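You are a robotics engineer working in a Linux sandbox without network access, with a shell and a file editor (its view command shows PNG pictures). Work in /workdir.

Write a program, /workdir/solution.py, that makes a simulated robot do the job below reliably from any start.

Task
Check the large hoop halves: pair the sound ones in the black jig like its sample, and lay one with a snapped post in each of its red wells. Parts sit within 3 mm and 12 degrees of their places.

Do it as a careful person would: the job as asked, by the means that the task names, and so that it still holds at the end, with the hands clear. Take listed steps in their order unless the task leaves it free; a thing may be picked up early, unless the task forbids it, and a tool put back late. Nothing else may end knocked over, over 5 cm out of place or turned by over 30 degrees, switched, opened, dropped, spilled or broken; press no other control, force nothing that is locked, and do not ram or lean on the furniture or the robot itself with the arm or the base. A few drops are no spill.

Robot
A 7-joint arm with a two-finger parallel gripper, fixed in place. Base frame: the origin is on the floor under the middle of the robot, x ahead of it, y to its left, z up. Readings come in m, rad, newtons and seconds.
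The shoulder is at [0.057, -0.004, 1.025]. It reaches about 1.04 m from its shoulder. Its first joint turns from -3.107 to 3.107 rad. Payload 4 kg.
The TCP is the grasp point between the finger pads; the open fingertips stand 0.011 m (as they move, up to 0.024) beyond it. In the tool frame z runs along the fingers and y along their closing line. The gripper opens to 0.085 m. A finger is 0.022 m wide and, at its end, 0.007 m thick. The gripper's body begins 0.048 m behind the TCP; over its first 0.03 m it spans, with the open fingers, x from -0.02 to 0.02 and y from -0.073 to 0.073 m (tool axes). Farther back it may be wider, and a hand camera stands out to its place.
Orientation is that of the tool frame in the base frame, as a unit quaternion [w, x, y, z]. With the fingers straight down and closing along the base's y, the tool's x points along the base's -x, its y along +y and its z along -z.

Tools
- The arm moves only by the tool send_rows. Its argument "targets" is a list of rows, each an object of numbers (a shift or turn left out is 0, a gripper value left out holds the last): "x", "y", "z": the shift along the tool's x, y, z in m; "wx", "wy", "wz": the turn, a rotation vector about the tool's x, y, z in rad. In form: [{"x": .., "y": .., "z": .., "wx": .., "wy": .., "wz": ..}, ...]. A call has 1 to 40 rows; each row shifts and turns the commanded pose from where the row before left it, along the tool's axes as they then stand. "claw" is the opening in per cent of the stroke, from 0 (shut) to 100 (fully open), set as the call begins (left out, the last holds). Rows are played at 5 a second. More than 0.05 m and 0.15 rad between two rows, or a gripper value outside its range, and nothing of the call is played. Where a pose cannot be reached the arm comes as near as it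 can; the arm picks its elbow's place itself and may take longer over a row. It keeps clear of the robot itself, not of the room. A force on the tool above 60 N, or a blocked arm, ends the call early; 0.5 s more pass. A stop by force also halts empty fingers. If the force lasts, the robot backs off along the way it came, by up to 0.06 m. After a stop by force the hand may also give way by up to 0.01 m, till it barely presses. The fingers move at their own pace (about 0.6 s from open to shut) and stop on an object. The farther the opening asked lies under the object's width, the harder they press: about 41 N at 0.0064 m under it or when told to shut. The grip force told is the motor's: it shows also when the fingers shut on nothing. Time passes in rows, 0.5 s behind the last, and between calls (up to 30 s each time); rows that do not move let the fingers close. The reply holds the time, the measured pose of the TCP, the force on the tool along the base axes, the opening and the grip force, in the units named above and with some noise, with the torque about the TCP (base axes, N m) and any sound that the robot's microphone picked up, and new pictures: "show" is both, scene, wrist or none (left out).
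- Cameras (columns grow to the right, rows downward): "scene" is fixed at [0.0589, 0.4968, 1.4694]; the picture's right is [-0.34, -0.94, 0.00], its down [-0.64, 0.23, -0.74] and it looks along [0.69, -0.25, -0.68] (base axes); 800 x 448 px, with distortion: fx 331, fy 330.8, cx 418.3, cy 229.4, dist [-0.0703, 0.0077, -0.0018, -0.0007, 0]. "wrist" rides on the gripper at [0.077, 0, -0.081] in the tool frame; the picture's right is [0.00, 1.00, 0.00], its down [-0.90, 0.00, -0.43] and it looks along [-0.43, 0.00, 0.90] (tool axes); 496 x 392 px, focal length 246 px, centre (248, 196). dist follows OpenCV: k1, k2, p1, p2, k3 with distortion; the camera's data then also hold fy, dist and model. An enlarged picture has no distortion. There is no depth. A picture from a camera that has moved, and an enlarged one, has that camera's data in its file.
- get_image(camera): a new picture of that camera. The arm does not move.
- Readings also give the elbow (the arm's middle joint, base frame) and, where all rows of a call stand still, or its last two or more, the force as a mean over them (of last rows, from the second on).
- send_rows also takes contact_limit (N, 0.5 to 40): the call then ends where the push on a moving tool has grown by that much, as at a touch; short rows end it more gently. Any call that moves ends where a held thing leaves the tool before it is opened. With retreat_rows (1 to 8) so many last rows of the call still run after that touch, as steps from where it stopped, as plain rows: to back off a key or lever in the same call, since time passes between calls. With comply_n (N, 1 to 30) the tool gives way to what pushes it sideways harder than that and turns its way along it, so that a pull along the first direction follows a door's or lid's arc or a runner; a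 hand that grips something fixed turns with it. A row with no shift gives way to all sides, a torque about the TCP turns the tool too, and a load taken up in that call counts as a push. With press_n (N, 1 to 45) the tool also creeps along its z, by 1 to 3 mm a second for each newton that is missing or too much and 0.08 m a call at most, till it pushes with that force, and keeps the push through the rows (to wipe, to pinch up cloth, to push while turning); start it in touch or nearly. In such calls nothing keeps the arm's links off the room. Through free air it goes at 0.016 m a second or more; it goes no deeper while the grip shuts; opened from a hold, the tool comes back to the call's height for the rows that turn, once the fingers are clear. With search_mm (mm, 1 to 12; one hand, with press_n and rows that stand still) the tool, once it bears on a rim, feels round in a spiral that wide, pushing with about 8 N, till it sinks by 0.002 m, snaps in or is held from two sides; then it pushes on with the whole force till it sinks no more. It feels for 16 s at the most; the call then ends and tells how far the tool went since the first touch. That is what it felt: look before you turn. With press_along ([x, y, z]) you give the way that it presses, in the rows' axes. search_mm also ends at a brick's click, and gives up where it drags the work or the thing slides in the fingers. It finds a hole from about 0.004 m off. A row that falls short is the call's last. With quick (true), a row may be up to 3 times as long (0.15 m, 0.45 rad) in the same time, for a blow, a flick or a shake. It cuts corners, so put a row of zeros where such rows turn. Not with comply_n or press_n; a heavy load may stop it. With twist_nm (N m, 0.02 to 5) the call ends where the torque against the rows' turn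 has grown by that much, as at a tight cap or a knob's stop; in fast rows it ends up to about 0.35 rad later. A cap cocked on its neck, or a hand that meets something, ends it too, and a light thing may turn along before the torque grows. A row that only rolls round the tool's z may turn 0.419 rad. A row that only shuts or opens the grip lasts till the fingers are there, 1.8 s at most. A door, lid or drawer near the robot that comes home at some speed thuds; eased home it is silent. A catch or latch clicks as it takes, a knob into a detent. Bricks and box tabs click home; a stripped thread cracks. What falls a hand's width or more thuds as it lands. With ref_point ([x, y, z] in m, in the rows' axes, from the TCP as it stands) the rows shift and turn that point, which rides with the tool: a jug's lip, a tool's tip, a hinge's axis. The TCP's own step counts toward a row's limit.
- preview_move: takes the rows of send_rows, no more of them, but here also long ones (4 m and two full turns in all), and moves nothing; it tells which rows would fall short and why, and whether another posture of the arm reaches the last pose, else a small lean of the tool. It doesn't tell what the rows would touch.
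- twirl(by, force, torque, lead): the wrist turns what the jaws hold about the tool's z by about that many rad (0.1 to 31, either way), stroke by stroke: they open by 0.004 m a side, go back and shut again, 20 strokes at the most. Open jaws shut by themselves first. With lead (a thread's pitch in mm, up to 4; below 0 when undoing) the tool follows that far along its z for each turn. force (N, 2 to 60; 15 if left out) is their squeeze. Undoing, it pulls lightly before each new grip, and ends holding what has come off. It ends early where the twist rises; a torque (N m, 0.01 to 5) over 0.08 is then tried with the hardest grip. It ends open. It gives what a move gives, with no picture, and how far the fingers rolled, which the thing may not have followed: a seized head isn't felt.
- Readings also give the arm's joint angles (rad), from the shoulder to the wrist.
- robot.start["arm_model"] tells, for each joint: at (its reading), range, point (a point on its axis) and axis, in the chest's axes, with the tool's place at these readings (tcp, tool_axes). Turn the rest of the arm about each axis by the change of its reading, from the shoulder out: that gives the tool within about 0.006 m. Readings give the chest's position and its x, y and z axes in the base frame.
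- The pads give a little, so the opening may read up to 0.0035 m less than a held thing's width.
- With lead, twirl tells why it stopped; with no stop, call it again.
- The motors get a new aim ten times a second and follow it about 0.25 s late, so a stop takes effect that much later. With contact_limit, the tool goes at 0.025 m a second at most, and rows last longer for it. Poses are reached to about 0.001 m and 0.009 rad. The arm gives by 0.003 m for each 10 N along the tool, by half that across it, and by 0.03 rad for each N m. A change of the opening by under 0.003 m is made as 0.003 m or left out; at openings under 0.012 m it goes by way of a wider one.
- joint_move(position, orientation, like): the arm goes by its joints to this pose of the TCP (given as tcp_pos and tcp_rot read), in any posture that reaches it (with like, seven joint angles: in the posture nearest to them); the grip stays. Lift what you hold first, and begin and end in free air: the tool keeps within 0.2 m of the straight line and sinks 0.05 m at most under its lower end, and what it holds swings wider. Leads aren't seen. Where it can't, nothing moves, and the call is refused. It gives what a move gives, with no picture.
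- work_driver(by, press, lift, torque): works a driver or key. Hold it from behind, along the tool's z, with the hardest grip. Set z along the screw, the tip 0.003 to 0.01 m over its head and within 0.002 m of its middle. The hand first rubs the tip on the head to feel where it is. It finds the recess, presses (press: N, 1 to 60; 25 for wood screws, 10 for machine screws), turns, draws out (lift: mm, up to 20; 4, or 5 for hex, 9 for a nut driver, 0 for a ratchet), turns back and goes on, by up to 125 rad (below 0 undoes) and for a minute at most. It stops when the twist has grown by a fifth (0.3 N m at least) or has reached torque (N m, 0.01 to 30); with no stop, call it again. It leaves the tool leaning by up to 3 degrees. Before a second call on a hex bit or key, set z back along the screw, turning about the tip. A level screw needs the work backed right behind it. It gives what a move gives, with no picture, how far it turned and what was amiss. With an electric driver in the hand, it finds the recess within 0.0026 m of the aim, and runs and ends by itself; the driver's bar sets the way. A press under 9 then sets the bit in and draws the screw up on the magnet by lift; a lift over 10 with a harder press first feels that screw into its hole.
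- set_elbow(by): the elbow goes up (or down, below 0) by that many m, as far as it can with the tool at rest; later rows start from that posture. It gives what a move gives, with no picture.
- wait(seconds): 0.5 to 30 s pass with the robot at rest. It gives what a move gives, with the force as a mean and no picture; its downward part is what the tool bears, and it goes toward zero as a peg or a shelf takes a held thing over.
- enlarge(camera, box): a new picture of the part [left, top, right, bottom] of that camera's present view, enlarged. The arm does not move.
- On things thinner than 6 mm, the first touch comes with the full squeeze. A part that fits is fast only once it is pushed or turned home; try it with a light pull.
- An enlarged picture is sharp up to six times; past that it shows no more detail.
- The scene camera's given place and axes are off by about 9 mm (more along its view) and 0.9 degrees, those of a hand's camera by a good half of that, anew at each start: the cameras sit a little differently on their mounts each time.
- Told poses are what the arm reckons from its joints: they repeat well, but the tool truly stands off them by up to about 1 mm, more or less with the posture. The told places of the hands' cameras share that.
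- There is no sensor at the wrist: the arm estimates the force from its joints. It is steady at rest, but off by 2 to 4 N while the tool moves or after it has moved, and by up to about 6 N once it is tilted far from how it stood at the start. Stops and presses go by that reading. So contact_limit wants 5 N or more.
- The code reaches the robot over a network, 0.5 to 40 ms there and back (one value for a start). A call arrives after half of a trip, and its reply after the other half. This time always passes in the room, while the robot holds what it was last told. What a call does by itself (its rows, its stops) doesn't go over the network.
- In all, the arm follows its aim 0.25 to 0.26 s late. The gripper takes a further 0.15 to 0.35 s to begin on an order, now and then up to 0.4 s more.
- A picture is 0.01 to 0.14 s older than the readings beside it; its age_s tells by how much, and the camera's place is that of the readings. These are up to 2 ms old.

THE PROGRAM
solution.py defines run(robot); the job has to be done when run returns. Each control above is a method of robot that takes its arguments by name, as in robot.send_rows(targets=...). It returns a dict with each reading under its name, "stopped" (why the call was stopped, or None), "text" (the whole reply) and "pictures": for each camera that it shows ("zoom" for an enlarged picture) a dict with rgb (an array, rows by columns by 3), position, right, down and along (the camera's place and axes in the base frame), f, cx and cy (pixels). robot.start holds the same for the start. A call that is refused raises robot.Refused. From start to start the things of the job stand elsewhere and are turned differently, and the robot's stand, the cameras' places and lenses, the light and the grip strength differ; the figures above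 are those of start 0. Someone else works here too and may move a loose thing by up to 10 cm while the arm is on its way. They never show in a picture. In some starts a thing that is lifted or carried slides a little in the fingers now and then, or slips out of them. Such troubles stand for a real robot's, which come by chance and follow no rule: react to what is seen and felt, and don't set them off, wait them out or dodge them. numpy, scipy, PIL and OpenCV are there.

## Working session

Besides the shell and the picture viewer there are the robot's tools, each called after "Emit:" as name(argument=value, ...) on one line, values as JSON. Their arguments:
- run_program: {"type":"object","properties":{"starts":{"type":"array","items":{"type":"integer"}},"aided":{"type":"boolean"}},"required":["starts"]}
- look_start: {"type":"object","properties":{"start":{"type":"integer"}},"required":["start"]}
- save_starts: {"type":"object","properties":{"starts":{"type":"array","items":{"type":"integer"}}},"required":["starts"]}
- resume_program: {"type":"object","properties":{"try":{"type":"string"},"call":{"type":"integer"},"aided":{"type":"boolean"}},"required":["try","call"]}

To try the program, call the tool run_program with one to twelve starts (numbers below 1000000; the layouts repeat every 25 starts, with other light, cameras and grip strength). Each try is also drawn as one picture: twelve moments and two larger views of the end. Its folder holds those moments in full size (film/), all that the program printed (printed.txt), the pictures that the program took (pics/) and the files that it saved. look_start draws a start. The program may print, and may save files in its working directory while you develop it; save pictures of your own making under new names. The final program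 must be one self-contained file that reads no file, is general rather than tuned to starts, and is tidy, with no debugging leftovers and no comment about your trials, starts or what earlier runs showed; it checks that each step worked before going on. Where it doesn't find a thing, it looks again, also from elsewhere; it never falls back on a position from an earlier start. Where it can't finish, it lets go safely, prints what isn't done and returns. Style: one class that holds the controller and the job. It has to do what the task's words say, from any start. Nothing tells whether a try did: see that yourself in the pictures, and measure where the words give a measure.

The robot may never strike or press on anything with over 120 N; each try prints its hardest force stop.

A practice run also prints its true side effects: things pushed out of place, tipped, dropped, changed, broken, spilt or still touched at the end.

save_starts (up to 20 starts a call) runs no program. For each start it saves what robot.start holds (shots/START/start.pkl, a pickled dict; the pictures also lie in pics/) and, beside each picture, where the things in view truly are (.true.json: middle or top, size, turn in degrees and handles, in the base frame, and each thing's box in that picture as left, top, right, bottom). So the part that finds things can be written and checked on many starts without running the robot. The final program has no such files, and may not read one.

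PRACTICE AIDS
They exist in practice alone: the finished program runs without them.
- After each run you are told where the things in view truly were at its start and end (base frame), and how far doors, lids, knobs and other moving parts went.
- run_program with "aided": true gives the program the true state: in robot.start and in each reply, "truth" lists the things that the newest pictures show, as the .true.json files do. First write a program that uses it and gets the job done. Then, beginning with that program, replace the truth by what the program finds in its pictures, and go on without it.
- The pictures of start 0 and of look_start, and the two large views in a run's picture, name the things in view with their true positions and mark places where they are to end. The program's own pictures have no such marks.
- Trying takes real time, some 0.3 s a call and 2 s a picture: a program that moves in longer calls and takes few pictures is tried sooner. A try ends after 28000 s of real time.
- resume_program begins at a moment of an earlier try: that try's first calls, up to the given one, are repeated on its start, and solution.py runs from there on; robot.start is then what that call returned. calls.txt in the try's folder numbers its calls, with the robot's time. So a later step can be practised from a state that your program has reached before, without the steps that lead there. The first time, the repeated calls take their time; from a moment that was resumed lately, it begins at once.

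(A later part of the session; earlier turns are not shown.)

Emit:
run_program(starts=[1], aided=true)

```text
start 1: the program ran to its end; ended at 21 s after 27 calls; force stops 0; side effects: none; picture: runs/003_start1/film.png
truly, at the start (base frame, m): black pairing jig middle [0.675, 0.0, 0.767], turned -90.0 degrees; post half middle [0.529, 0.236, 0.764], turned 154.0 degrees; beaded catch half middle [0.568, 0.001, 0.764], turned 90.0 degrees; post half middle [0.59, 0.216, 0.764], turned 105.0 degrees; broken hoop half middle [0.587, 0.109, 0.764], turned -11.0 degrees; beaded catch half middle [0.663, 0.348, 0.764], turned -135.0 degrees; post half middle [0.722, 0.334, 0.764], turned 172.0 degrees; beaded catch half middle [0.633, 0.267, 0.764], turned -167.0 degrees; post half middle [0.532, 0.167, 0.764], turned -130.0 degrees; beaded catch half middle [0.602, -0.265, 0.764], turned -97.0 degrees; post half middle [0.545, -0.339, 0.764], turned -142.0 degrees; beaded catch half middle [0.543, -0.087, 0.764], turned -14.0 degrees; post half middle [0.641, -0.205, 0.764], turned 156.0 degrees; beaded catch half middle [0.781, -0.211, 0.764], turned -91.0 degrees; broken hoop half middle [0.568, -0.196, 0.764], turned 169.0 degrees; post half middle [0.621, -0.34, 0.764], turned 128.0 degrees
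truly, at the end (base frame, m): black pairing jig middle [0.675, 0.0, 0.767], turned -90.0 degrees; post half middle [0.529, 0.236, 0.764], turned 154.0 degrees; post half middle [0.59, 0.216, 0.764], turned 105.0 degrees; broken hoop half middle [0.587, 0.109, 0.764], turned -11.0 degrees; beaded catch half middle [0.663, 0.348, 0.764], turned -135.0 degrees; post half middle [0.722, 0.334, 0.764], turned 172.0 degrees; beaded catch half middle [0.633, 0.267, 0.764], turned -167.0 degrees; post half middle [0.532, 0.167, 0.764], turned -130.0 degrees; beaded catch half middle [0.602, -0.265, 0.764], turned -97.0 degrees; post half middle [0.545, -0.339, 0.764], turned -142.0 degrees; beaded catch half middle [0.543, -0.087, 0.764], turned -14.0 degrees; post half middle [0.641, -0.205, 0.764], turned 156.0 degrees; broken hoop half middle [0.568, -0.196, 0.764], turned 169.0 degrees; post half middle [0.621, -0.34, 0.764], turned 128.0 degrees; magnifying glass middle [0.795, 0.12, 0.769], turned 105.0 degrees; lid middle [0.805, 0.33, 0.811], turned 94.0 degrees
), 'right': array([ 0.0069,  1.    , -0.0013]), 'down': array([ 1.    , -0.0069,  0.0031]), 'along': array([ 0.0031, -0.0013, -1.    ]), 'f': 1450.9, 'cx': 248.0, 'cy': 196.0, 'age_s': 0.038} (392, 496, 3)
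[ 0.5774 -0.1957  0.8103] t: 16.5
tcp_pos: [0.5777, -0.195, 0.8111]
tcp_rot: [0.077, -0.002, 0.997, 0.002]
wrist_force: [0.1, -0.3, -0.7]
ft_torque: [-0.03, 0.01, -0.16]
gripper_width: 0.0853
finger_force: 0.0
joint angles: [0.065, 0.855, 0.792, 1.621, -0.876, 0.895, -2.066]
elbow: [0.3799, 0.0141, 1.2971]
joints allow a turn about the tool's z of: [1.222, -6.283]
chest position: [-0.0, -0.0002, 1.0247]
chest axes: [[1.0, 0.0, 0.0], [0.0, 1.0, 0.0], [0.0, 0.0, 1.0]]
part 5.91 times; it has an f, cx and cy of its own {'position': array([ 0.4881, -0.1962,  0.8809]), 'right': array([-0.0035,  1.    ,  0.0014]), 'down': array([0.8264, 0.0021, 0.5631]), 'along': array([ 0.5631,  0.0032, -0.8264]), 'f': 1450.9, 'cx': 248.0, 'cy': 196.0, 'age_s': 0.029} (392, 496, 3)
[0.5664 0.1673 0.802 ] t: 19.2
tcp_pos: [0.5668, 0.1674, 0.8]
tcp_rot: [-0.218, 0.0, 0.976, -0.004]
wrist_force: [-1.0, -0.8, -1.5]
ft_torque: [0.15, 0.07, 0.06]
gripper_width: 0.0853
finger_force: 0.1
joint angles: [0.536, 1.187, 0.785, 0.923, -0.707, 1.705, -3.049]
elbow: [0.4012, 0.1939, 1.178]
joints allow a turn about the tool's z of: [0.0, -6.283]
chest position: [-0.0, -0.0002, 1.0247]
chest axes: [[1.0, 0.0001, 0.0], [-0.0001, 1.0, 0.0], [0.0, 0.0, 1.0]]
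part 5.91 times; it has an f, cx and cy of its own {'position': array([0.5316, 0.1677, 0.908 ]), 'right': array([-0.0014,  1.    , -0.0095]), 'down': array([1.    , 0.0014, 0.0033]), 'along': array([ 0.0034, -0.0095, -1.    ]), 'f': 1450.9, 'cx': 248.0, 'cy': 196.0, 'age_s': 0.029} (392, 496, 3)
[0.5414 0.1673 0.8103] t: 20.9
tcp_pos: [0.5413, 0.1675, 0.8102]
tcp_rot: [0.079, 0.001, 0.997, 0.002]
wrist_force: [-0.5, 0.1, 0.4]
ft_torque: [-0.17, -0.05, 0.02]
gripper_width: 0.0853
finger_force: 0.1
joint angles: [0.92, 0.822, 0.899, 1.798, -0.878, 0.784, -2.754]
elbow: [0.255, 0.243, 1.307]
joints allow a turn about the tool's z of: [0.524, -6.283]
chest position: [-0.0, -0.0002, 1.0247]
chest axes: [[1.0, 0.0, 0.0], [0.0, 1.0, 0.0], [0.0, 0.0, 1.0]]
part 5.91 times; it has an f, cx and cy of its own {'position': array([0.4514, 0.1669, 0.8796]), 'right': array([0.002 , 1.    , 0.0043]), 'down': array([ 0.8237, -0.004 ,  0.567 ]), 'along': array([ 0.567 ,  0.0024, -0.8237]), 'f': 1450.9, 'cx': 248.0, 'cy': 196.0, 'age_s': 0.017} (392, 496, 3)
```

```bash
cd /workdir; ls runs/003_start1 runs/003_start1/*/; head -c 1500 runs/003_start1/printed.txt; cat > mont.py <<'E'
import pickle,numpy as np,cv2,sys,glob
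def mont(ims,n,out):
    ims=list(ims)
    while len(ims)%n: ims.append(np.zeros_like(ims[0]))
    m=np.vstack([np.hstack(ims[i:i+n]) for i in range(0,len(ims),n)])
    cv2.imwrite(out,m[...,::-1])
if __name__=='__main__':
    L=pickle.load(open(glob.glob(sys.argv[1]+'/**/log.pkl',recursive=True)[0],'rb'))
    ims=[list(r['pictures'].values())[0]['rgb'] for t,r in L]
    for k in range(0,len(ims),16): mont(ims[k:k+16],4,f'/tmp/m{k//16}.png')
E
python3 mont.py runs/003_start1
```

```text
runs/003_start1:
calls.txt
film
film.png
log.pkl
pics
printed.txt
solution.py

runs/003_start1/film/:
00_0s.png
01_0s.png
02_7s.png
03_7s.png
04_7s.png
05_13s.png
06_13s.png
07_19s.png
08_19s.png
09_19s.png
10_21s.png
11_21s.png

runs/003_start1/pics/:
000_scene.json
000_scene.png
000_wrist.json
000_wrist.png
001_wrist.json
001_wrist.png
002_zoom.json
002_zoom.png
003_zoom.json
003_zoom.png
004_zoom.json
004_zoom.png
005_zoom.json
005_zoom.png
006_wrist.json
006_wrist.png
007_zoom.json
007_zoom.png
008_wrist.json
008_wrist.png
009_zoom.json
009_zoom.png
010_wrist.json
010_wrist.png
012_zoom.json
012_zoom.png
013_wrist.json
013_wrist.png
014_zoom.json
014_zoom.png
015_wrist.json
015_wrist.png
016_zoom.json
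016_zoom.png
017_wrist.json
017_wrist.png
018_zoom.json
018_zoom.png
019_wrist.json
019_wrist.png
021_zoom.json
021_zoom.png
022_wrist.json
022_wrist.png
023_zoom.json
023_zoom.png
024_wrist.json
024_wrist.png
025_zoom.json
025_zoom.png
026_wrist.json
026_wrist.png
028_zoom.json
028_zoom.png
029_wrist.json
029_wrist.png
030_zoom.json
030_zoom.png
[{'name': 'black pairing jig', 'centre': [0.675, 0.0, 0.767], 'size': [0.266, 0.122, 0.014], 'yaw': -90.0, 'tilt': 0, 'foot_top_z': [0.76, 0.774]}, {'name': 'post half', 'centre': [0.529, 0.236, 0.764], 'size': [0.021, 0.031, 0.008], 'yaw': 154.0, 'tilt': 0, 'foot_top_z': [0.76, 0.768]}, {'name': 'beaded catch half', 'centre': [0.568, 0.001, 0.764], 'size': [0.019, 0.03, 0.008], 'yaw': 90.0, 'tilt': 0, 'foot_top_z': [0.76, 0.768]}, {'name': 'post half', 'centre': [0.59, 0.216, 0.764], 'size': [0.021, 0.031, 0.008], 'yaw': 105.0, 'tilt': 0, 'foot_top_z': [0.76, 0.768]}, {'name': 'broken hoop half', 'centre': [0.587, 0.109, 0.764], 'size': [0.019, 0.029, 0.008], 'yaw': -11.0, 'tilt': 0, 'foot_top_z': [0.76, 0.768]}, {'name': 'beaded catch half', 'centre': [0.663, 0.348, 0.764], 'size': [0.019, 0.03, 0.008], 'yaw': -135.0, 'tilt': 0, 'foot_top_z': [0.76, 0.768]}, {'name': 'post half', 'centre': [0.722, 0.334, 0.764], 'size': [0.021, 0.031, 0.008], 'yaw': 172.0, 'tilt': 0, 'foot_top_z': [0.76, 0.768]}, {'name': 'beaded catch half', 'centre': [0.633, 0.267, 0.764], 'size': [0.019, 0.03, 0.008], 'yaw': -167.0, 'tilt': 0, 'foot_top_z': [0.76, 0.768]}, {'name': 'post half', 'centre': [0.532, 0.167, 0.764], 'size': [0.021, 0.031, 0.008], 'yaw': -130.0, 'tilt': 0, 'foot_top_z': [0.76, 0.768]}, {'name': 'beaded catch half', 'centre': [0.602, -0.265, 0.764], 'size': [0.019, 0.03, 0.008], 'yaw': -97.0, 'tilt': 0, 'foot_top_z': [0.76, 0.768]},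 {'name': 'post half', 'centre': [0.545, -0.339
```

View /tmp/m0.png

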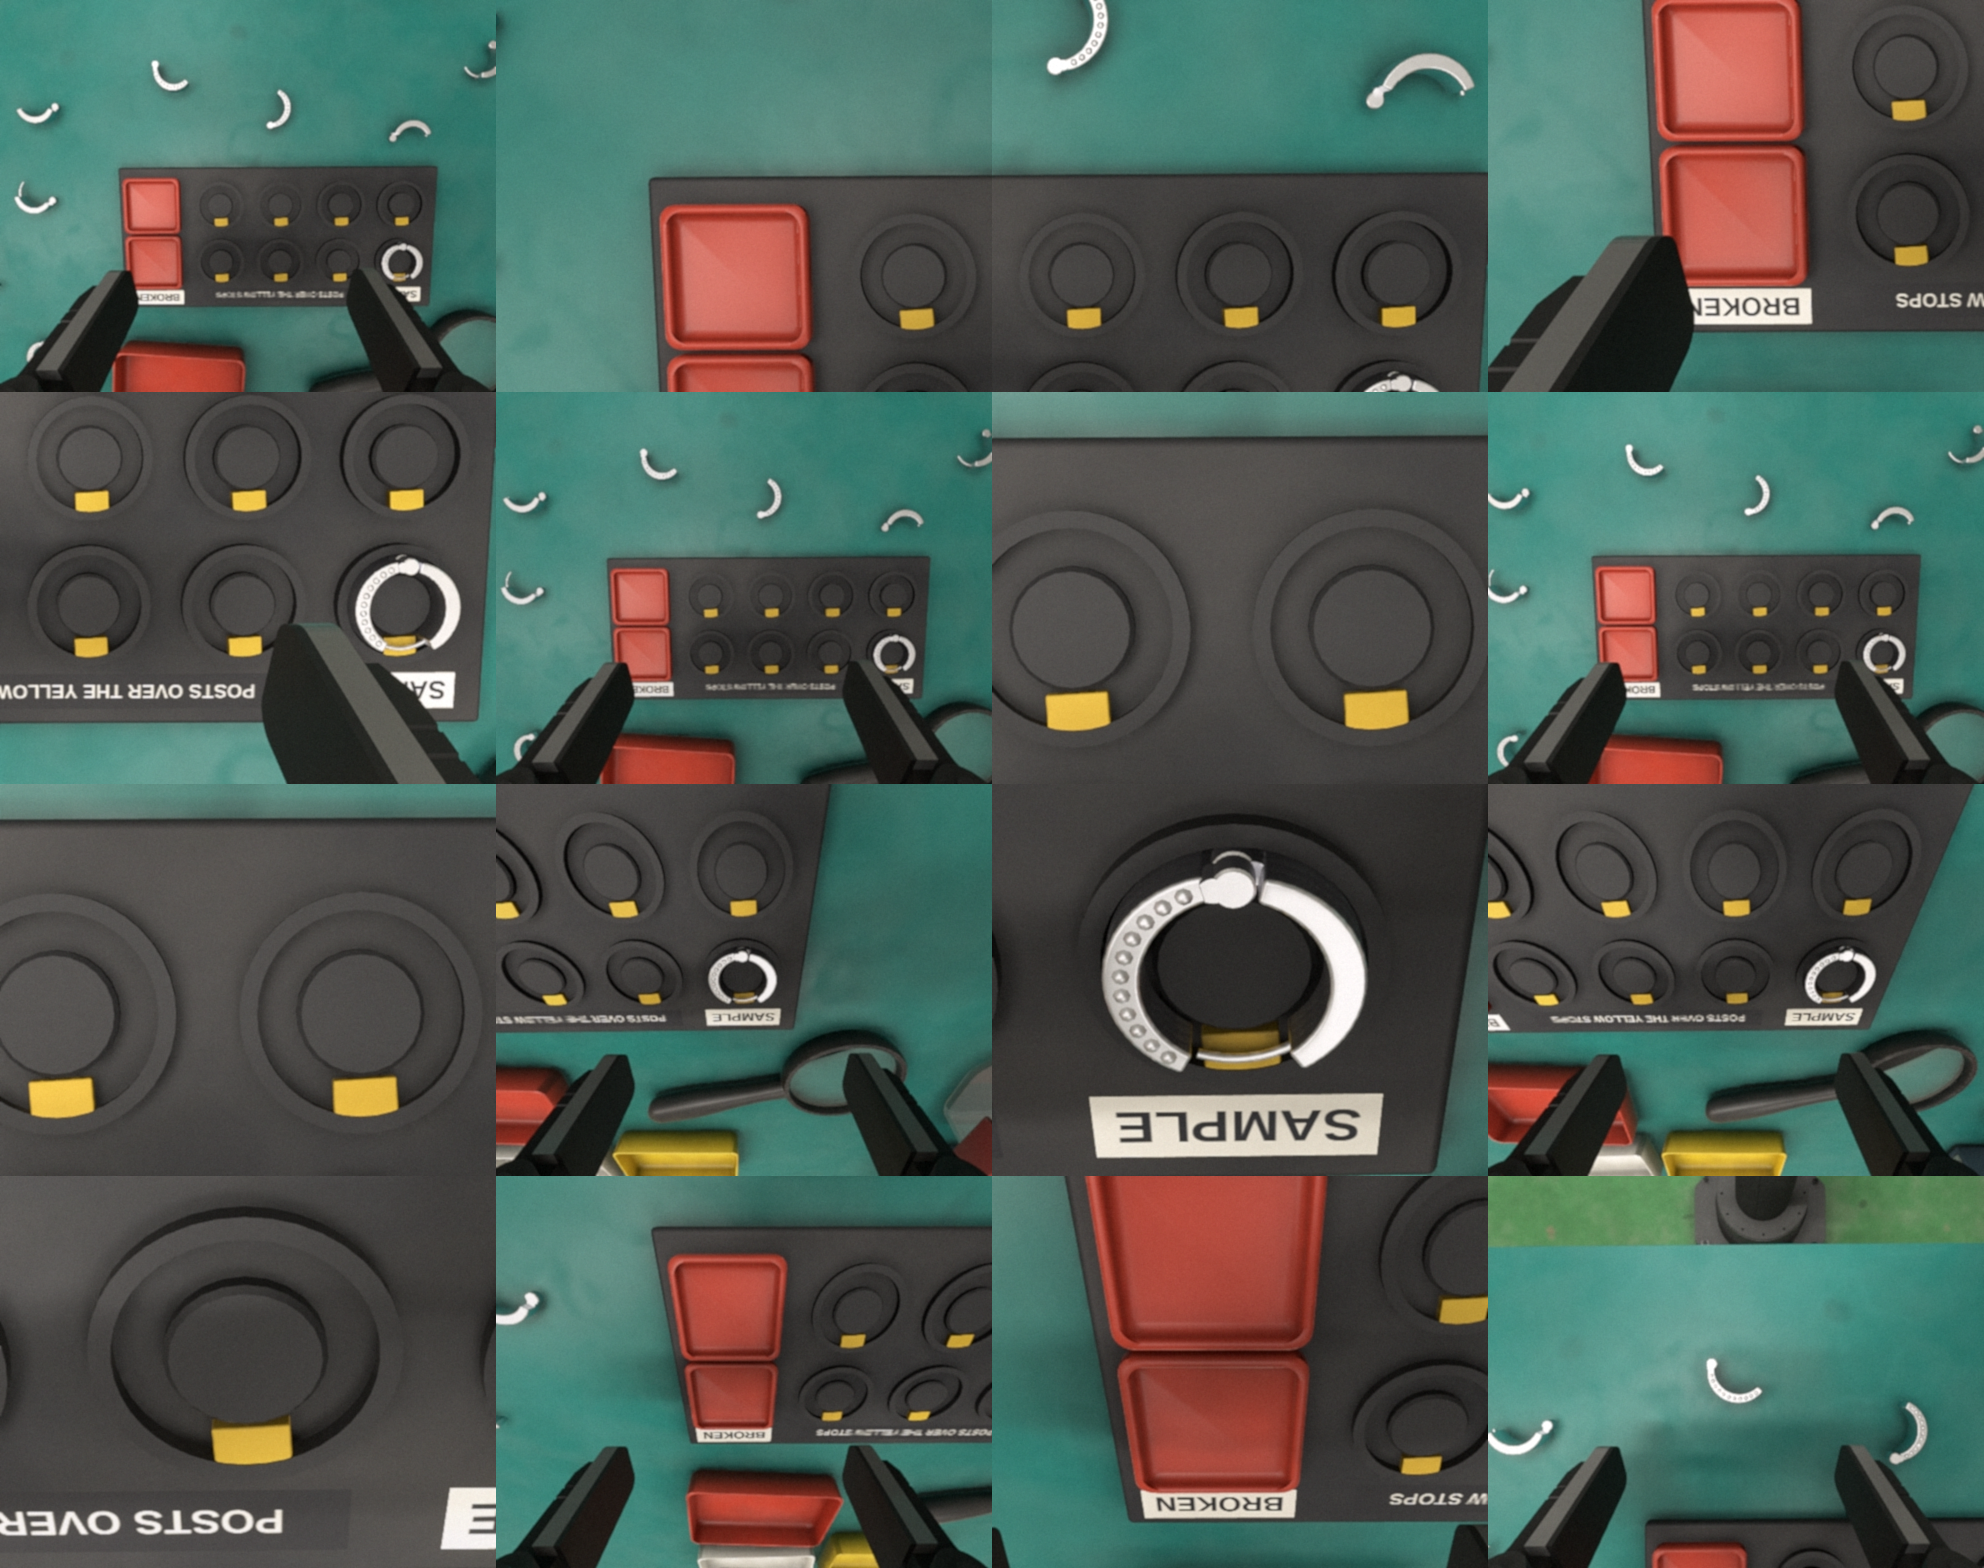

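View /tmp/m1.png

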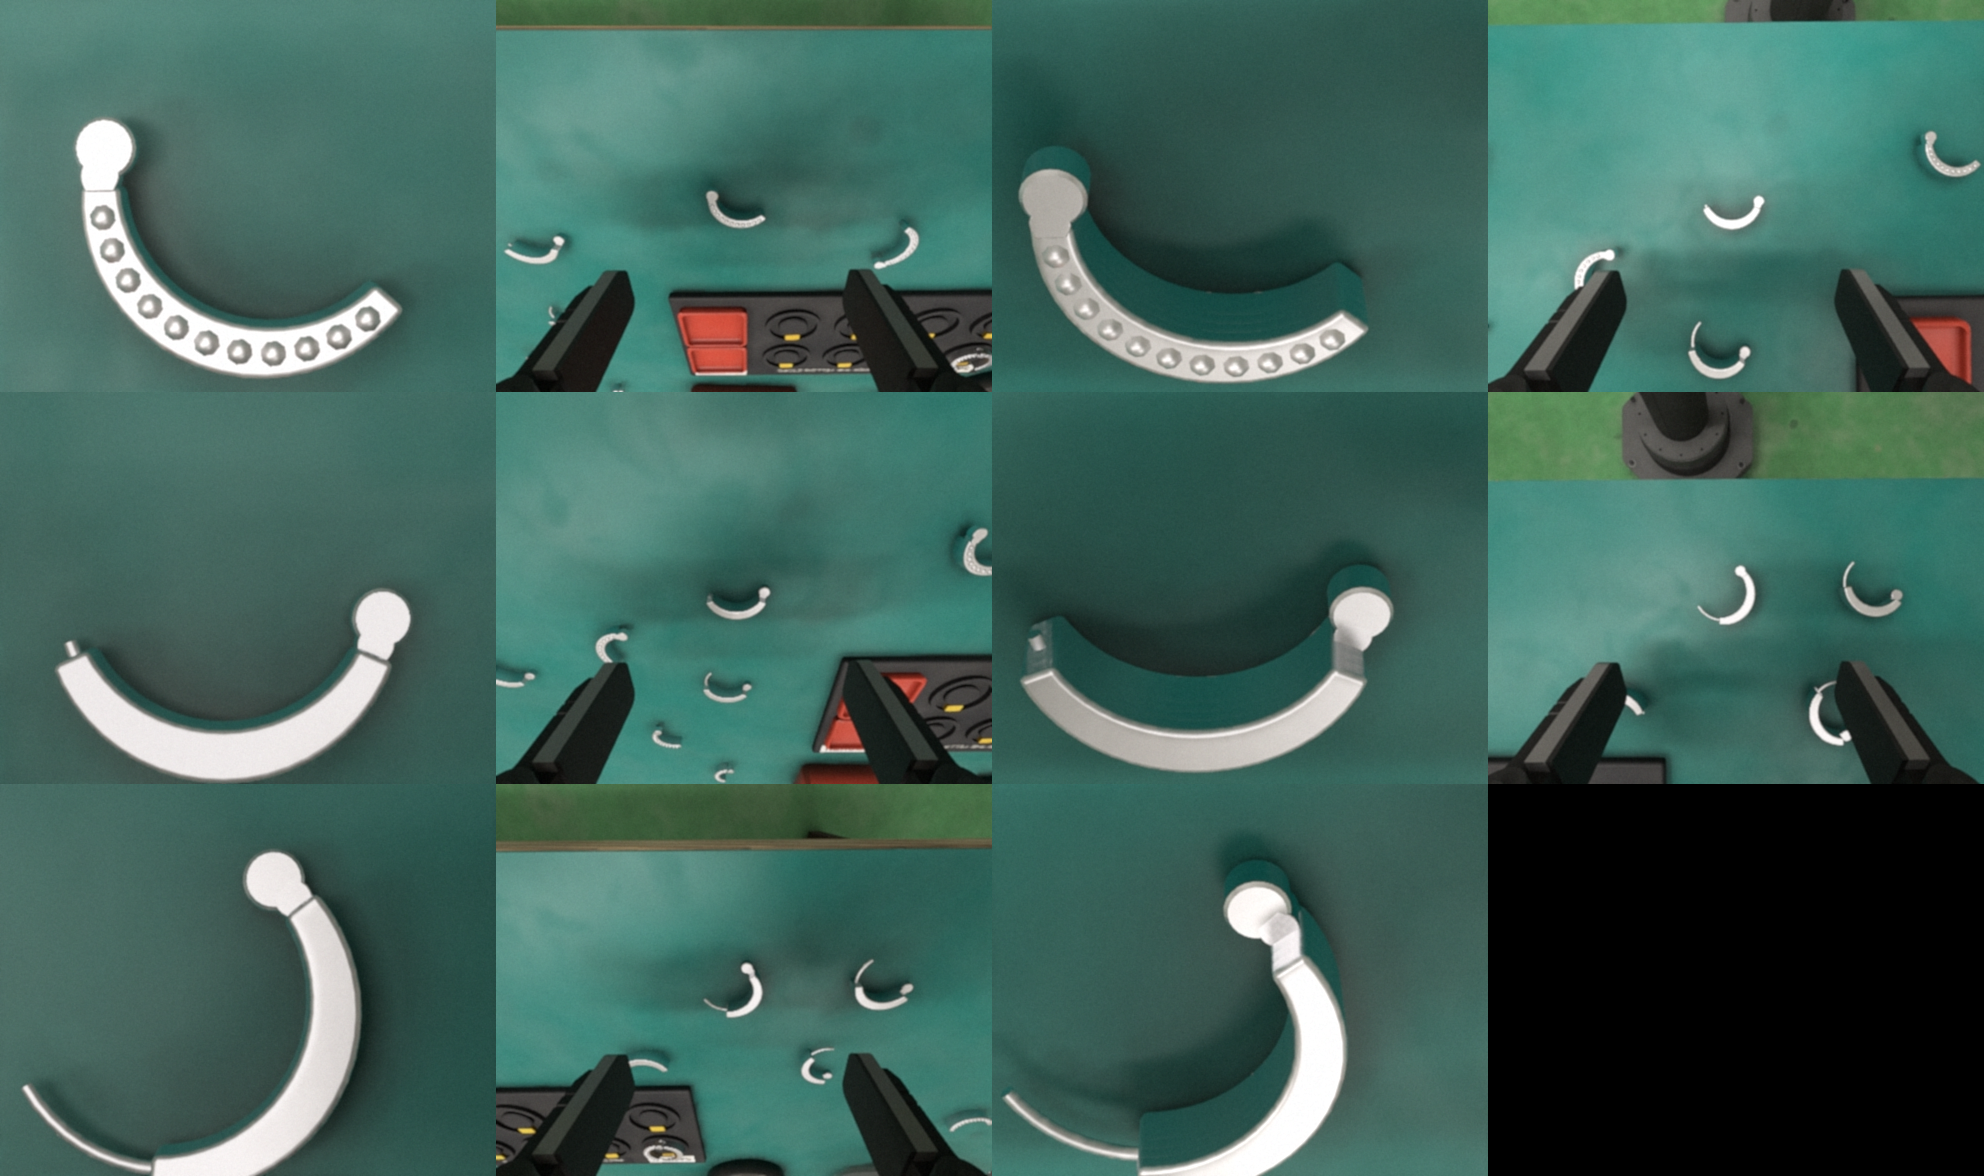

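```bash
cd /workdir; tail -n +2 runs/003_start1/printed.txt | grep -v -e chest -e "times;" | head -70; cat runs/003_start1/calls.txt | cut -c1-200 | head -12
```

```text
[7.094e-01 3.000e-04 8.520e-01] t: 2.8
tcp_pos: [0.6683, -0.0266, 0.8864]
tcp_rot: [-0.177, 0.0, 0.984, -0.003]
wrist_force: [-0.4, -1.7, 0.8]
ft_torque: [0.24, 0.0, 0.1]
gripper_width: 0.0853
finger_force: 0.1
joint angles: [-0.005, 1.283, 0.377, 0.183, -0.328, 2.042, -3.06]
elbow: [0.4641, -0.0081, 1.1419]
out of reach, approached as far as the arm can: row 7 (row 7: joint 6, 7 at its end (1 is at the shoulder); short by 0.02 m and 0.035 rad)
joints allow a turn about the tool's z of: [0.0, -6.109]
[0.7294 0.1003 0.812 ] t: 3.7
tcp_pos: [0.6696, -0.0214, 0.8835]
tcp_rot: [-0.178, 0.0, 0.984, -0.003]
wrist_force: [-1.6, -3.2, 0.2]
ft_torque: [0.56, -0.17, 0.01]
gripper_width: 0.0853
finger_force: 0.1
joint angles: [-0.003, 1.3, 0.374, 0.15, -0.333, 2.058, -3.074]
elbow: [0.4658, -0.0069, 1.1349]
out of reach, approached as far as the arm can: row 1 (row 1: joint 6, 7 at its end (1 is at the shoulder); short by 0.034 m and 0.017 rad)
joints allow a turn about the tool's z of: [0.0, -6.109]
[0.7294 0.0503 0.812 ] t: 4.6
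tcp_pos: [0.6713, -0.0185, 0.8803]
tcp_rot: [-0.177, -0.001, 0.984, -0.001]
wrist_force: [-0.1, -1.4, 0.4]
ft_torque: [0.37, 0.11, -0.04]
gripper_width: 0.0853
finger_force: 0.1
joint angles: [0.002, 1.314, 0.492, 0.129, -0.456, 2.068, -3.072]
elbow: [0.4679, -0.005, 1.129]
out of reach, approached as far as the arm can: row 1 (row 1: joint 6, 7 at its end (1 is at the shoulder); short by 0.035 m and 0.035 rad)
joints allow a turn about the tool's z of: [0.0, -6.109]
[0.7094 0.1003 0.8203] t: 6.5
tcp_pos: [0.7091, 0.1004, 0.8208]
tcp_rot: [0.08, 0.002, 0.997, 0.001]
wrist_force: [-0.2, -1.8, 0.5]
ft_torque: [0.28, -0.01, -0.06]
gripper_width: 0.0853
finger_force: 0.0
joint angles: [0.555, 1.047, 0.895, 1.192, -0.853, 1.094, -2.806]
elbow: [0.3758, 0.1871, 1.231]
joints allow a turn about the tool's z of: [0.349, -6.283]
[0.7094 0.0503 0.8203] t: 7.7
tcp_pos: [0.7095, 0.0498, 0.8199]
tcp_rot: [0.08, 0.001, 0.997, 0.001]
wrist_force: [-0.7, 1.3, -0.1]
ft_torque: [-0.23, -0.06, -0.03]
gripper_width: 0.0853
finger_force: 0.1
joint angles: [0.475, 1.033, 0.88, 1.218, -0.852, 1.08, -2.714]
elbow: [0.387, 0.1599, 1.236]
joints allow a turn about the tool's z of: [0.349, -6.283]
[ 0.6894 -0.0997  0.8203] t: 9.3
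tcp_pos: [0.6903, -0.0995, 0.8208]
tcp_rot: [0.075, -0.002, 0.997, -0.001]
wrist_force: [-0.3, 0.4, 2.2]
ft_torque: [-0.02, 0.22, -0.01]
gripper_width: 0.0853
finger_force: 0.1
joint angles: [0.232, 1.007, 0.862, 1.265, -0.864, 1.08, -2.436]
elbow: [0.41, 0.0751, 1.2451]
joints allow a turn about the tool's z of: [0.698, -6.283]
[ 0.5774 -0.0867  0.802 ] t: 11.1
tcp_pos: [0.5772, -0.0875, 0.8021]
tcp_rot: [-0.217, 0.001, 0.976, -0.001]
wrist_force: [0.2, -0.1, 1.5]
ft_torque: [0.18, -0.03, 0.21]
gripper_width: 0.0853
finger_force: 0.0
1 2.8 s send_rows
2 2.8 s enlarge
3 2.9 s enlarge
4 2.9 s enlarge
5 2.9 s enlarge
6 3.7 s send_rows
7 3.7 s enlarge
8 4.6 s send_rows
9 4.6 s enlarge
10 6.5 s send_rows
11 6.6 s enlarge
12 7.7 s send_rows
```

View /workdir/runs/003_start1/film.png

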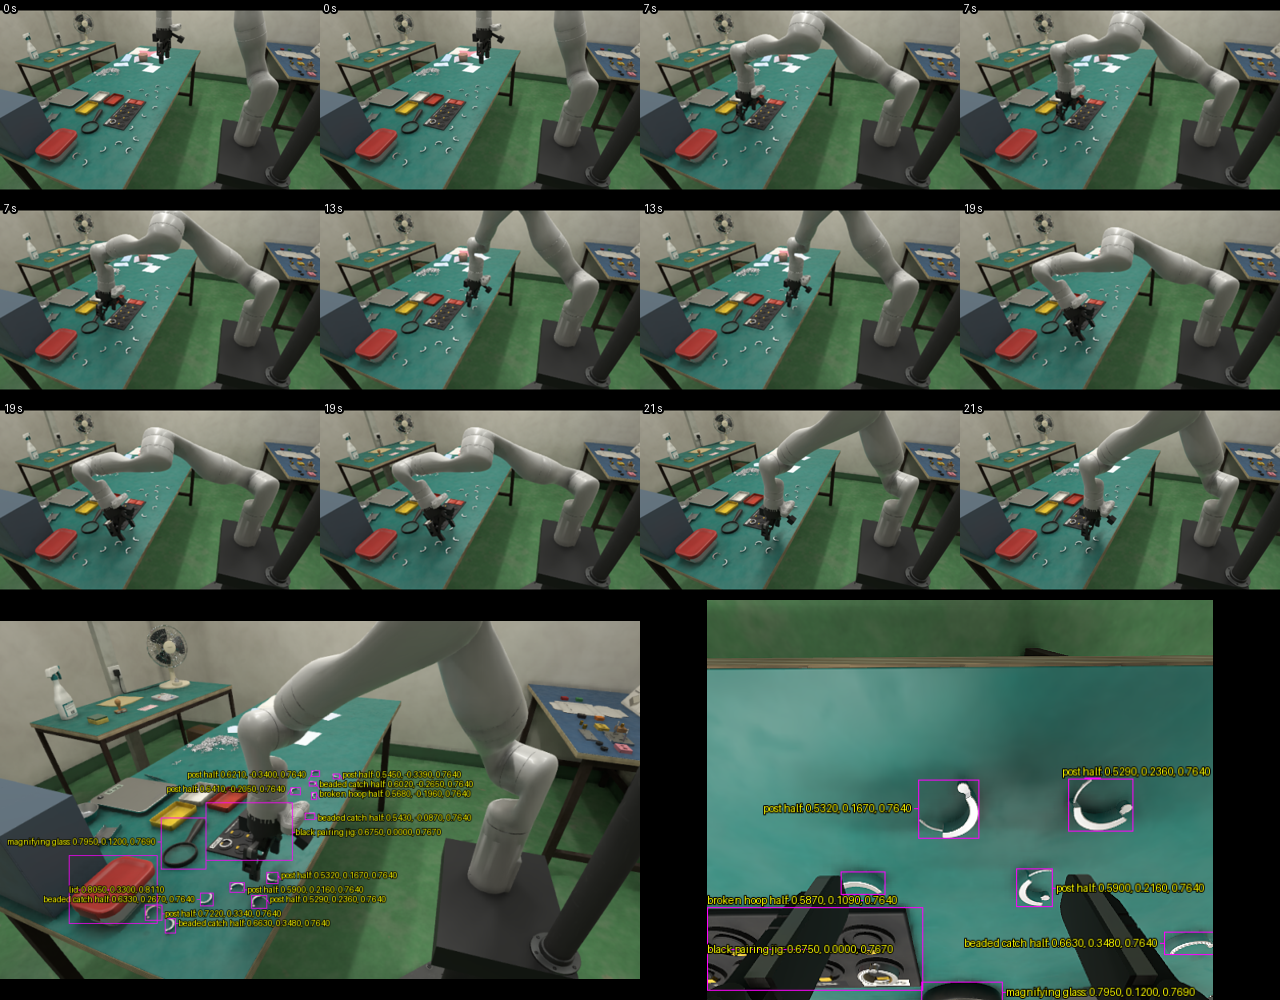

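```bash
cd /workdir; cat > an.py <<'E'
import json,pickle,collections,numpy as np
allp=[]
for s in range(20):
    T={}
    for c in('scene','wrist'):
        for x in json.load(open(f'shots/{s}/pics/000_{c}.true.json'))['things']: T[tuple(x['centre'])]=x
    j=[x for x in T.values() if 'jig' in x['name']][0]
    P=np.array([k[:2] for k,x in T.items() if 'half' in x['name']])
    r=np.sort(np.linalg.norm(P-[0.06,0],axis=1))
    a=np.radians(j['yaw']);R=np.array([[np.cos(a),-np.sin(a)],[np.sin(a),np.cos(a)]])
    L=(P-j['centre'][:2])@R; allp.append(L)
    D=np.linalg.norm(P[:,None]-P,axis=2)+np.eye(len(P))
    dj=np.linalg.norm(np.maximum(np.abs(L)-[.133,.061],0),axis=1).min()
    print(s,len(P),r[:1].round(3),r[-4:].round(3),D.min().round(3),dj.round(3),[(x['name'],((np.array(k[:2])-j['centre'][:2])@R).round(3),x['yaw']-j['yaw']) for k,x in T.items() if 'half' not in x['name'] and 'jig' not in x['name']])
L=np.vstack(allp);print(L.min(0),L.max(0))
import cv2
im=np.full((600,1000,3),255,np.uint8)
for p in L: cv2.circle(im,(int(500+p[0]*1000),int(300-p[1]*1000)),4,(0,0,0),-1)
cv2.rectangle(im,(367,239),(633,361),(0,0,255))
cv2.imwrite('/tmp/m.png',im)
E
python3 an.py
cat > solution.py <<'E'
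import numpy as np, pickle
from scipy.spatial.transform import Rotation as Ro
def down(yaw,pitch=0,roll=0):
    return Ro.from_euler('z',yaw).as_matrix()@np.diag([-1.,1,-1])@Ro.from_euler('yx',[pitch,roll]).as_matrix()
class C:
    def __init__(s,robot):
        s.r=robot; s.last=robot.start; s.log=[]
    def pose(s):
        return np.array(s.last['tcp_pos']),Ro.from_quat(s.last['tcp_rot'],scalar_first=True).as_matrix()
    def send(s,tag,**kw):
        s.last=r=s.r.send_rows(**kw)
        print(tag,r['t'],r['tcp_pos'],r['tcp_rot'],r['wrist_force'],r['gripper_width'],r['finger_force'],r['joint angles'],r['stopped'])
        return r
    def go(s,p,R,**kw):
        p0,R0=s.pose()
        rv=Ro.from_matrix(R0.T@R).as_rotvec(); d=np.array(p)-p0
        n=int(max(np.linalg.norm(d)/0.045,np.linalg.norm(rv)/0.14))+1
        rows=[];Rc=R0
        for i in range(n):
            rows.append(dict(zip(('x','y','z','wx','wy','wz'),map(float,np.r_[Rc.T@d/n,rv/n]))))
            Rc=Rc@Ro.from_rotvec(rv/n).as_matrix()
        return s.send(np.round(p,4),targets=rows+[{'x':0}],**kw)
    def zoom(s,P,w,tag):
        c=s.last['pictures']['wrist']; d=np.array(P)-c['position']
        u=c['cx']+c['f']*(d@c['right'])/(d@c['along']);v=c['cy']+c['f']*(d@c['down'])/(d@c['along'])
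        r=s.r.enlarge(camera='wrist',box=[int(u-w/2),int(v-w*.395),int(u+w/2),int(v+w*.395)]); s.log.append((tag,r))
def run(robot):
    c=C(robot)
    for yaw,z,pitch,roll in [(0,.9,0,0),(0,.83,0,0),(-.8,.85,0,0),(-1.57,.83,0,0),(-2.3,.9,0,0),(-3.14,.83,0,0),(-3.14,.84,.44,0),(-3.14,.84,.7,0),(-3.14,.86,.2,.4),(-3.14,.86,.2,-.4),(-3.9,.86,0,0),(-4.7,.83,0,0)]:
        r=c.go([0.675,0.06,z],down(yaw,pitch,roll),show='wrist'); c.log.append(('full',r))
        c.zoom([0.69,0.1,0.77],110,'sample')
        c.zoom([0.65,0.05,0.77],110,'nest')
    print(c.log[-1][1].keys(), c.last.keys())
    c.go([0.55,0.06,0.83],down(-3.14))
    for i in range(3): c.send('zero',targets=[{'x':0}])
    for k in 'xyz':
      for d in (.0005,.0005,.0005,.0005,-.0005,-.0005,-.0005,-.0005): c.send((k,d),targets=[{k:d}])
    for cl in (100,60,40,25,15,0):
        r=c.send(cl,targets=[{'x':0}],claw=cl,show='wrist');c.log.append(('claw',r))
    for cl in (0,15,35):
        c.go([0.55,0.06,0.80],down(-3.14),claw=cl)
        r=c.send('touch',targets=[{'z':.001}]*25,contact_limit=6);print(r['text'])
        for i in range(2): c.send('zero',targets=[{'x':0}]*2)
        for i in range(6): c.send('up',targets=[{'z':-.0005},{'x':0},{'x':0}])
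    c.go([0.55,0.06,0.83],down(-3.14))
    pickle.dump(c.log,open('log.pkl','wb'))
E
```

```text
0 15 [0.464] [0.614 0.618 0.686 0.741] 0.051 0.048 []
1 15 [0.491] [0.656 0.696 0.741 0.751] 0.061 0.027 []
2 15 [0.447] [0.65  0.72  0.726 0.817] 0.051 0.038 []
3 15 [0.516] [0.685 0.699 0.736 0.874] 0.058 0.041 []
4 15 [0.446] [0.661 0.686 0.724 0.787] 0.055 0.049 []
5 15 [0.422] [0.683 0.775 0.783 0.901] 0.058 0.037 []
6 15 [0.508] [0.663 0.676 0.71  0.79 ] 0.05 0.039 []
7 15 [0.421] [0.663 0.686 0.701 0.742] 0.048 0.056 []
8 15 [0.497] [0.728 0.791 0.817 0.842] 0.055 0.041 []
9 15 [0.463] [0.631 0.647 0.712 0.801] 0.057 0.056 []
10 10 [0.365] [0.485 0.486 0.566 0.638] 0.054 0.043 []
11 15 [0.467] [0.687 0.688 0.75  0.773] 0.074 0.035 []
12 15 [0.434] [0.704 0.722 0.756 0.827] 0.052 0.053 []
13 15 [0.451] [0.636 0.688 0.71  0.733] 0.052 0.045 []
14 15 [0.539] [0.706 0.708 0.718 0.774] 0.047 0.033 []
15 12 [0.395] [0.512 0.547 0.568 0.602] 0.046 0.033 [('lid', array([-0.33,  0.13]), 184.0), ('packing box', array([-0.33,  0.13]), 184.0), ('magnifying glass', array([-0.12,  0.12]), 195.0)]
16 15 [0.47] [0.679 0.705 0.721 0.804] 0.046 0.043 []
17 14 [0.435] [0.662 0.676 0.68  0.723] 0.053 0.026 [('broken parts tray', array([0.085, 0.135]), 176.0)]
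18 15 [0.495] [0.67  0.695 0.759 0.792] 0.05 0.037 []
19 15 [0.493] [0.653 0.703 0.728 0.799] 0.046 0.042 []
[-0.399 -0.193] [0.389 0.202]
```

Emit:
run_program(starts=[1], aided=true)

```text
start 1: the program ran to its end; ended at 88 s after 101 calls; force stops 0; side effects: none; picture: runs/004_start1/film.png
truly, at the start (base frame, m): black pairing jig middle [0.675, 0.0, 0.767], turned -90.0 degrees; post half middle [0.529, 0.236, 0.764], turned 154.0 degrees; beaded catch half middle [0.568, 0.001, 0.764], turned 90.0 degrees; post half middle [0.59, 0.216, 0.764], turned 105.0 degrees; broken hoop half middle [0.587, 0.109, 0.764], turned -11.0 degrees; beaded catch half middle [0.663, 0.348, 0.764], turned -135.0 degrees; post half middle [0.722, 0.334, 0.764], turned 172.0 degrees; beaded catch half middle [0.633, 0.267, 0.764], turned -167.0 degrees; post half middle [0.532, 0.167, 0.764], turned -130.0 degrees; beaded catch half middle [0.602, -0.265, 0.764], turned -97.0 degrees; post half middle [0.545, -0.339, 0.764], turned -142.0 degrees; beaded catch half middle [0.543, -0.087, 0.764], turned -14.0 degrees; post half middle [0.641, -0.205, 0.764], turned 156.0 degrees; beaded catch half middle [0.781, -0.211, 0.764], turned -91.0 degrees; broken hoop half middle [0.568, -0.196, 0.764], turned 169.0 degrees; post half middle [0.621, -0.34, 0.764], turned 128.0 degrees
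truly, at the end (base frame, m): black pairing jig middle [0.675, 0.0, 0.767], turned -90.0 degrees; post half middle [0.529, 0.236, 0.764], turned 154.0 degrees; beaded catch half middle [0.568, 0.001, 0.764], turned 90.0 degrees; post half middle [0.59, 0.216, 0.764], turned 105.0 degrees; broken hoop half middle [0.587, 0.109, 0.764], turned -11.0 degrees; beaded catch half middle [0.663, 0.348, 0.764], turned -135.0 degrees; post half middle [0.722, 0.334, 0.764], turned 172.0 degrees; beaded catch half middle [0.633, 0.267, 0.764], turned -167.0 degrees; post half middle [0.532, 0.167, 0.764], turned -130.0 degrees; beaded catch half middle [0.602, -0.265, 0.764], turned -97.0 degrees; beaded catch half middle [0.543, -0.087, 0.764], turned -14.0 degrees; broken hoop half middle [0.568, -0.196, 0.764], turned 169.0 degrees; magnifying glass middle [0.795, 0.12, 0.769], turned 105.0 degrees; broken parts tray middle [0.81, -0.085, 0.77], turned 86.0 degrees; bent parts tray middle [0.91, 0.04, 0.77], turned 88.0 degrees; lid middle [0.805, 0.33, 0.811], turned 94.0 degrees
1.3, 1.3] 0.0127 0.1 [0.829, 1.279, 1.484, 1.703, -1.292, 1.45, 0.841] None
up 74.1 [0.5502, 0.0599, 0.7873] [0.0, 1.0, -0.002, 0.0] [-0.4, -1.9, 1.6] 0.0127 0.1 [0.829, 1.278, 1.485, 1.703, -1.29, 1.45, 0.84] None
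[0.55 0.06 0.8 ] 75.0 [0.5501, 0.0598, 0.7996] [0.0, 1.0, -0.002, 0.001] [-0.3, 0.2, -0.1] 0.0299 0.1 [0.833, 1.255, 1.496, 1.696, -1.265, 1.461, 0.833] None
touch 79.1 [0.5498, 0.06, 0.7833] [0.0, 1.0, -0.002, 0.0] [-0.9, 0.3, 3.2] 0.0299 0.1 [0.829, 1.274, 1.47, 1.705, -1.288, 1.435, 0.84] stopped in row 18: the force on the tool changed by as much as was asked; the commanded pose now lies on the row's line, as far along as the tool got
t: 79.1
tcp_pos: [0.5498, 0.06, 0.7833]
tcp_rot: [0.0, 1.0, -0.002, 0.0]
wrist_force: [-0.9, 0.3, 3.2]
ft_torque: [-0.06, -0.13, 0.15]
gripper_width: 0.0299
finger_force: 0.1
joint angles: [0.829, 1.274, 1.47, 1.705, -1.288, 1.435, 0.84]
elbow: [0.3419, 0.29, 1.1421]
joints allow a turn about the tool's z of: [3.84, -4.014]
chest position: [-0.0, -0.0002, 1.0247]
chest axes: [[1.0, 0.0, 0.0], [0.0, 1.0, 0.0], [0.0, 0.0, 1.0]]
stopped in row 18: the force on the tool changed by as much as was asked; the commanded pose now lies on the row's line, as far along as the tool got
zero 80.0 [0.5499, 0.06, 0.7834] [0.0, 1.0, -0.002, 0.0] [-1.2, 0.1, 2.9] 0.0299 0.0 [0.829, 1.274, 1.47, 1.707, -1.29, 1.435, 0.84] None
zero 80.9 [0.5499, 0.06, 0.7834] [0.0, 1.0, -0.002, 0.0] [-0.8, 0.5, 3.0] 0.0299 0.0 [0.829, 1.274, 1.47, 1.707, -1.29, 1.435, 0.84] None
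up 82.0 [0.5499, 0.06, 0.7834] [0.0, 1.0, -0.002, 0.0] [-0.8, 0.4, 3.0] 0.0299 0.0 [0.829, 1.274, 1.47, 1.707, -1.29, 1.435, 0.84] None
up 83.1 [0.55, 0.0602, 0.7845] [0.0, 1.0, -0.002, 0.0] [-1.3, -0.6, 0.8] 0.0299 0.0 [0.829, 1.272, 1.47, 1.705, -1.286, 1.436, 0.84] None
up 84.2 [0.55, 0.0601, 0.7845] [0.0, 1.0, -0.002, 0.0] [-1.3, -0.9, 0.5] 0.0299 0.0 [0.829, 1.272, 1.47, 1.705, -1.286, 1.436, 0.84] None
up 85.3 [0.55, 0.06, 0.7857] [0.0, 1.0, -0.002, 0.0] [-1.6, -0.2, 1.1] 0.0299 0.0 [0.829, 1.271, 1.471, 1.705, -1.285, 1.436, 0.84] None
up 86.5 [0.5499, 0.06, 0.7856] [0.0, 1.0, -0.002, 0.0] [-1.3, -0.5, 1.1] 0.0299 0.1 [0.829, 1.271, 1.471, 1.705, -1.285, 1.436, 0.84] None
up 87.5 [0.5499, 0.0599, 0.7865] [0.0, 1.0, -0.002, 0.0] [-1.9, 0.4, 1.7] 0.0299 0.0 [0.829, 1.269, 1.471, 1.703, -1.283, 1.438, 0.838] None
[0.55 0.06 0.83] 88.5 [0.5499, 0.0603, 0.8302] [0.0, 1.0, 0.003, 0.001] [-0.2, -0.5, 0.3] 0.0299 0.0 [0.838, 1.201, 1.525, 1.674, -1.208, 1.491, 0.819] None
```

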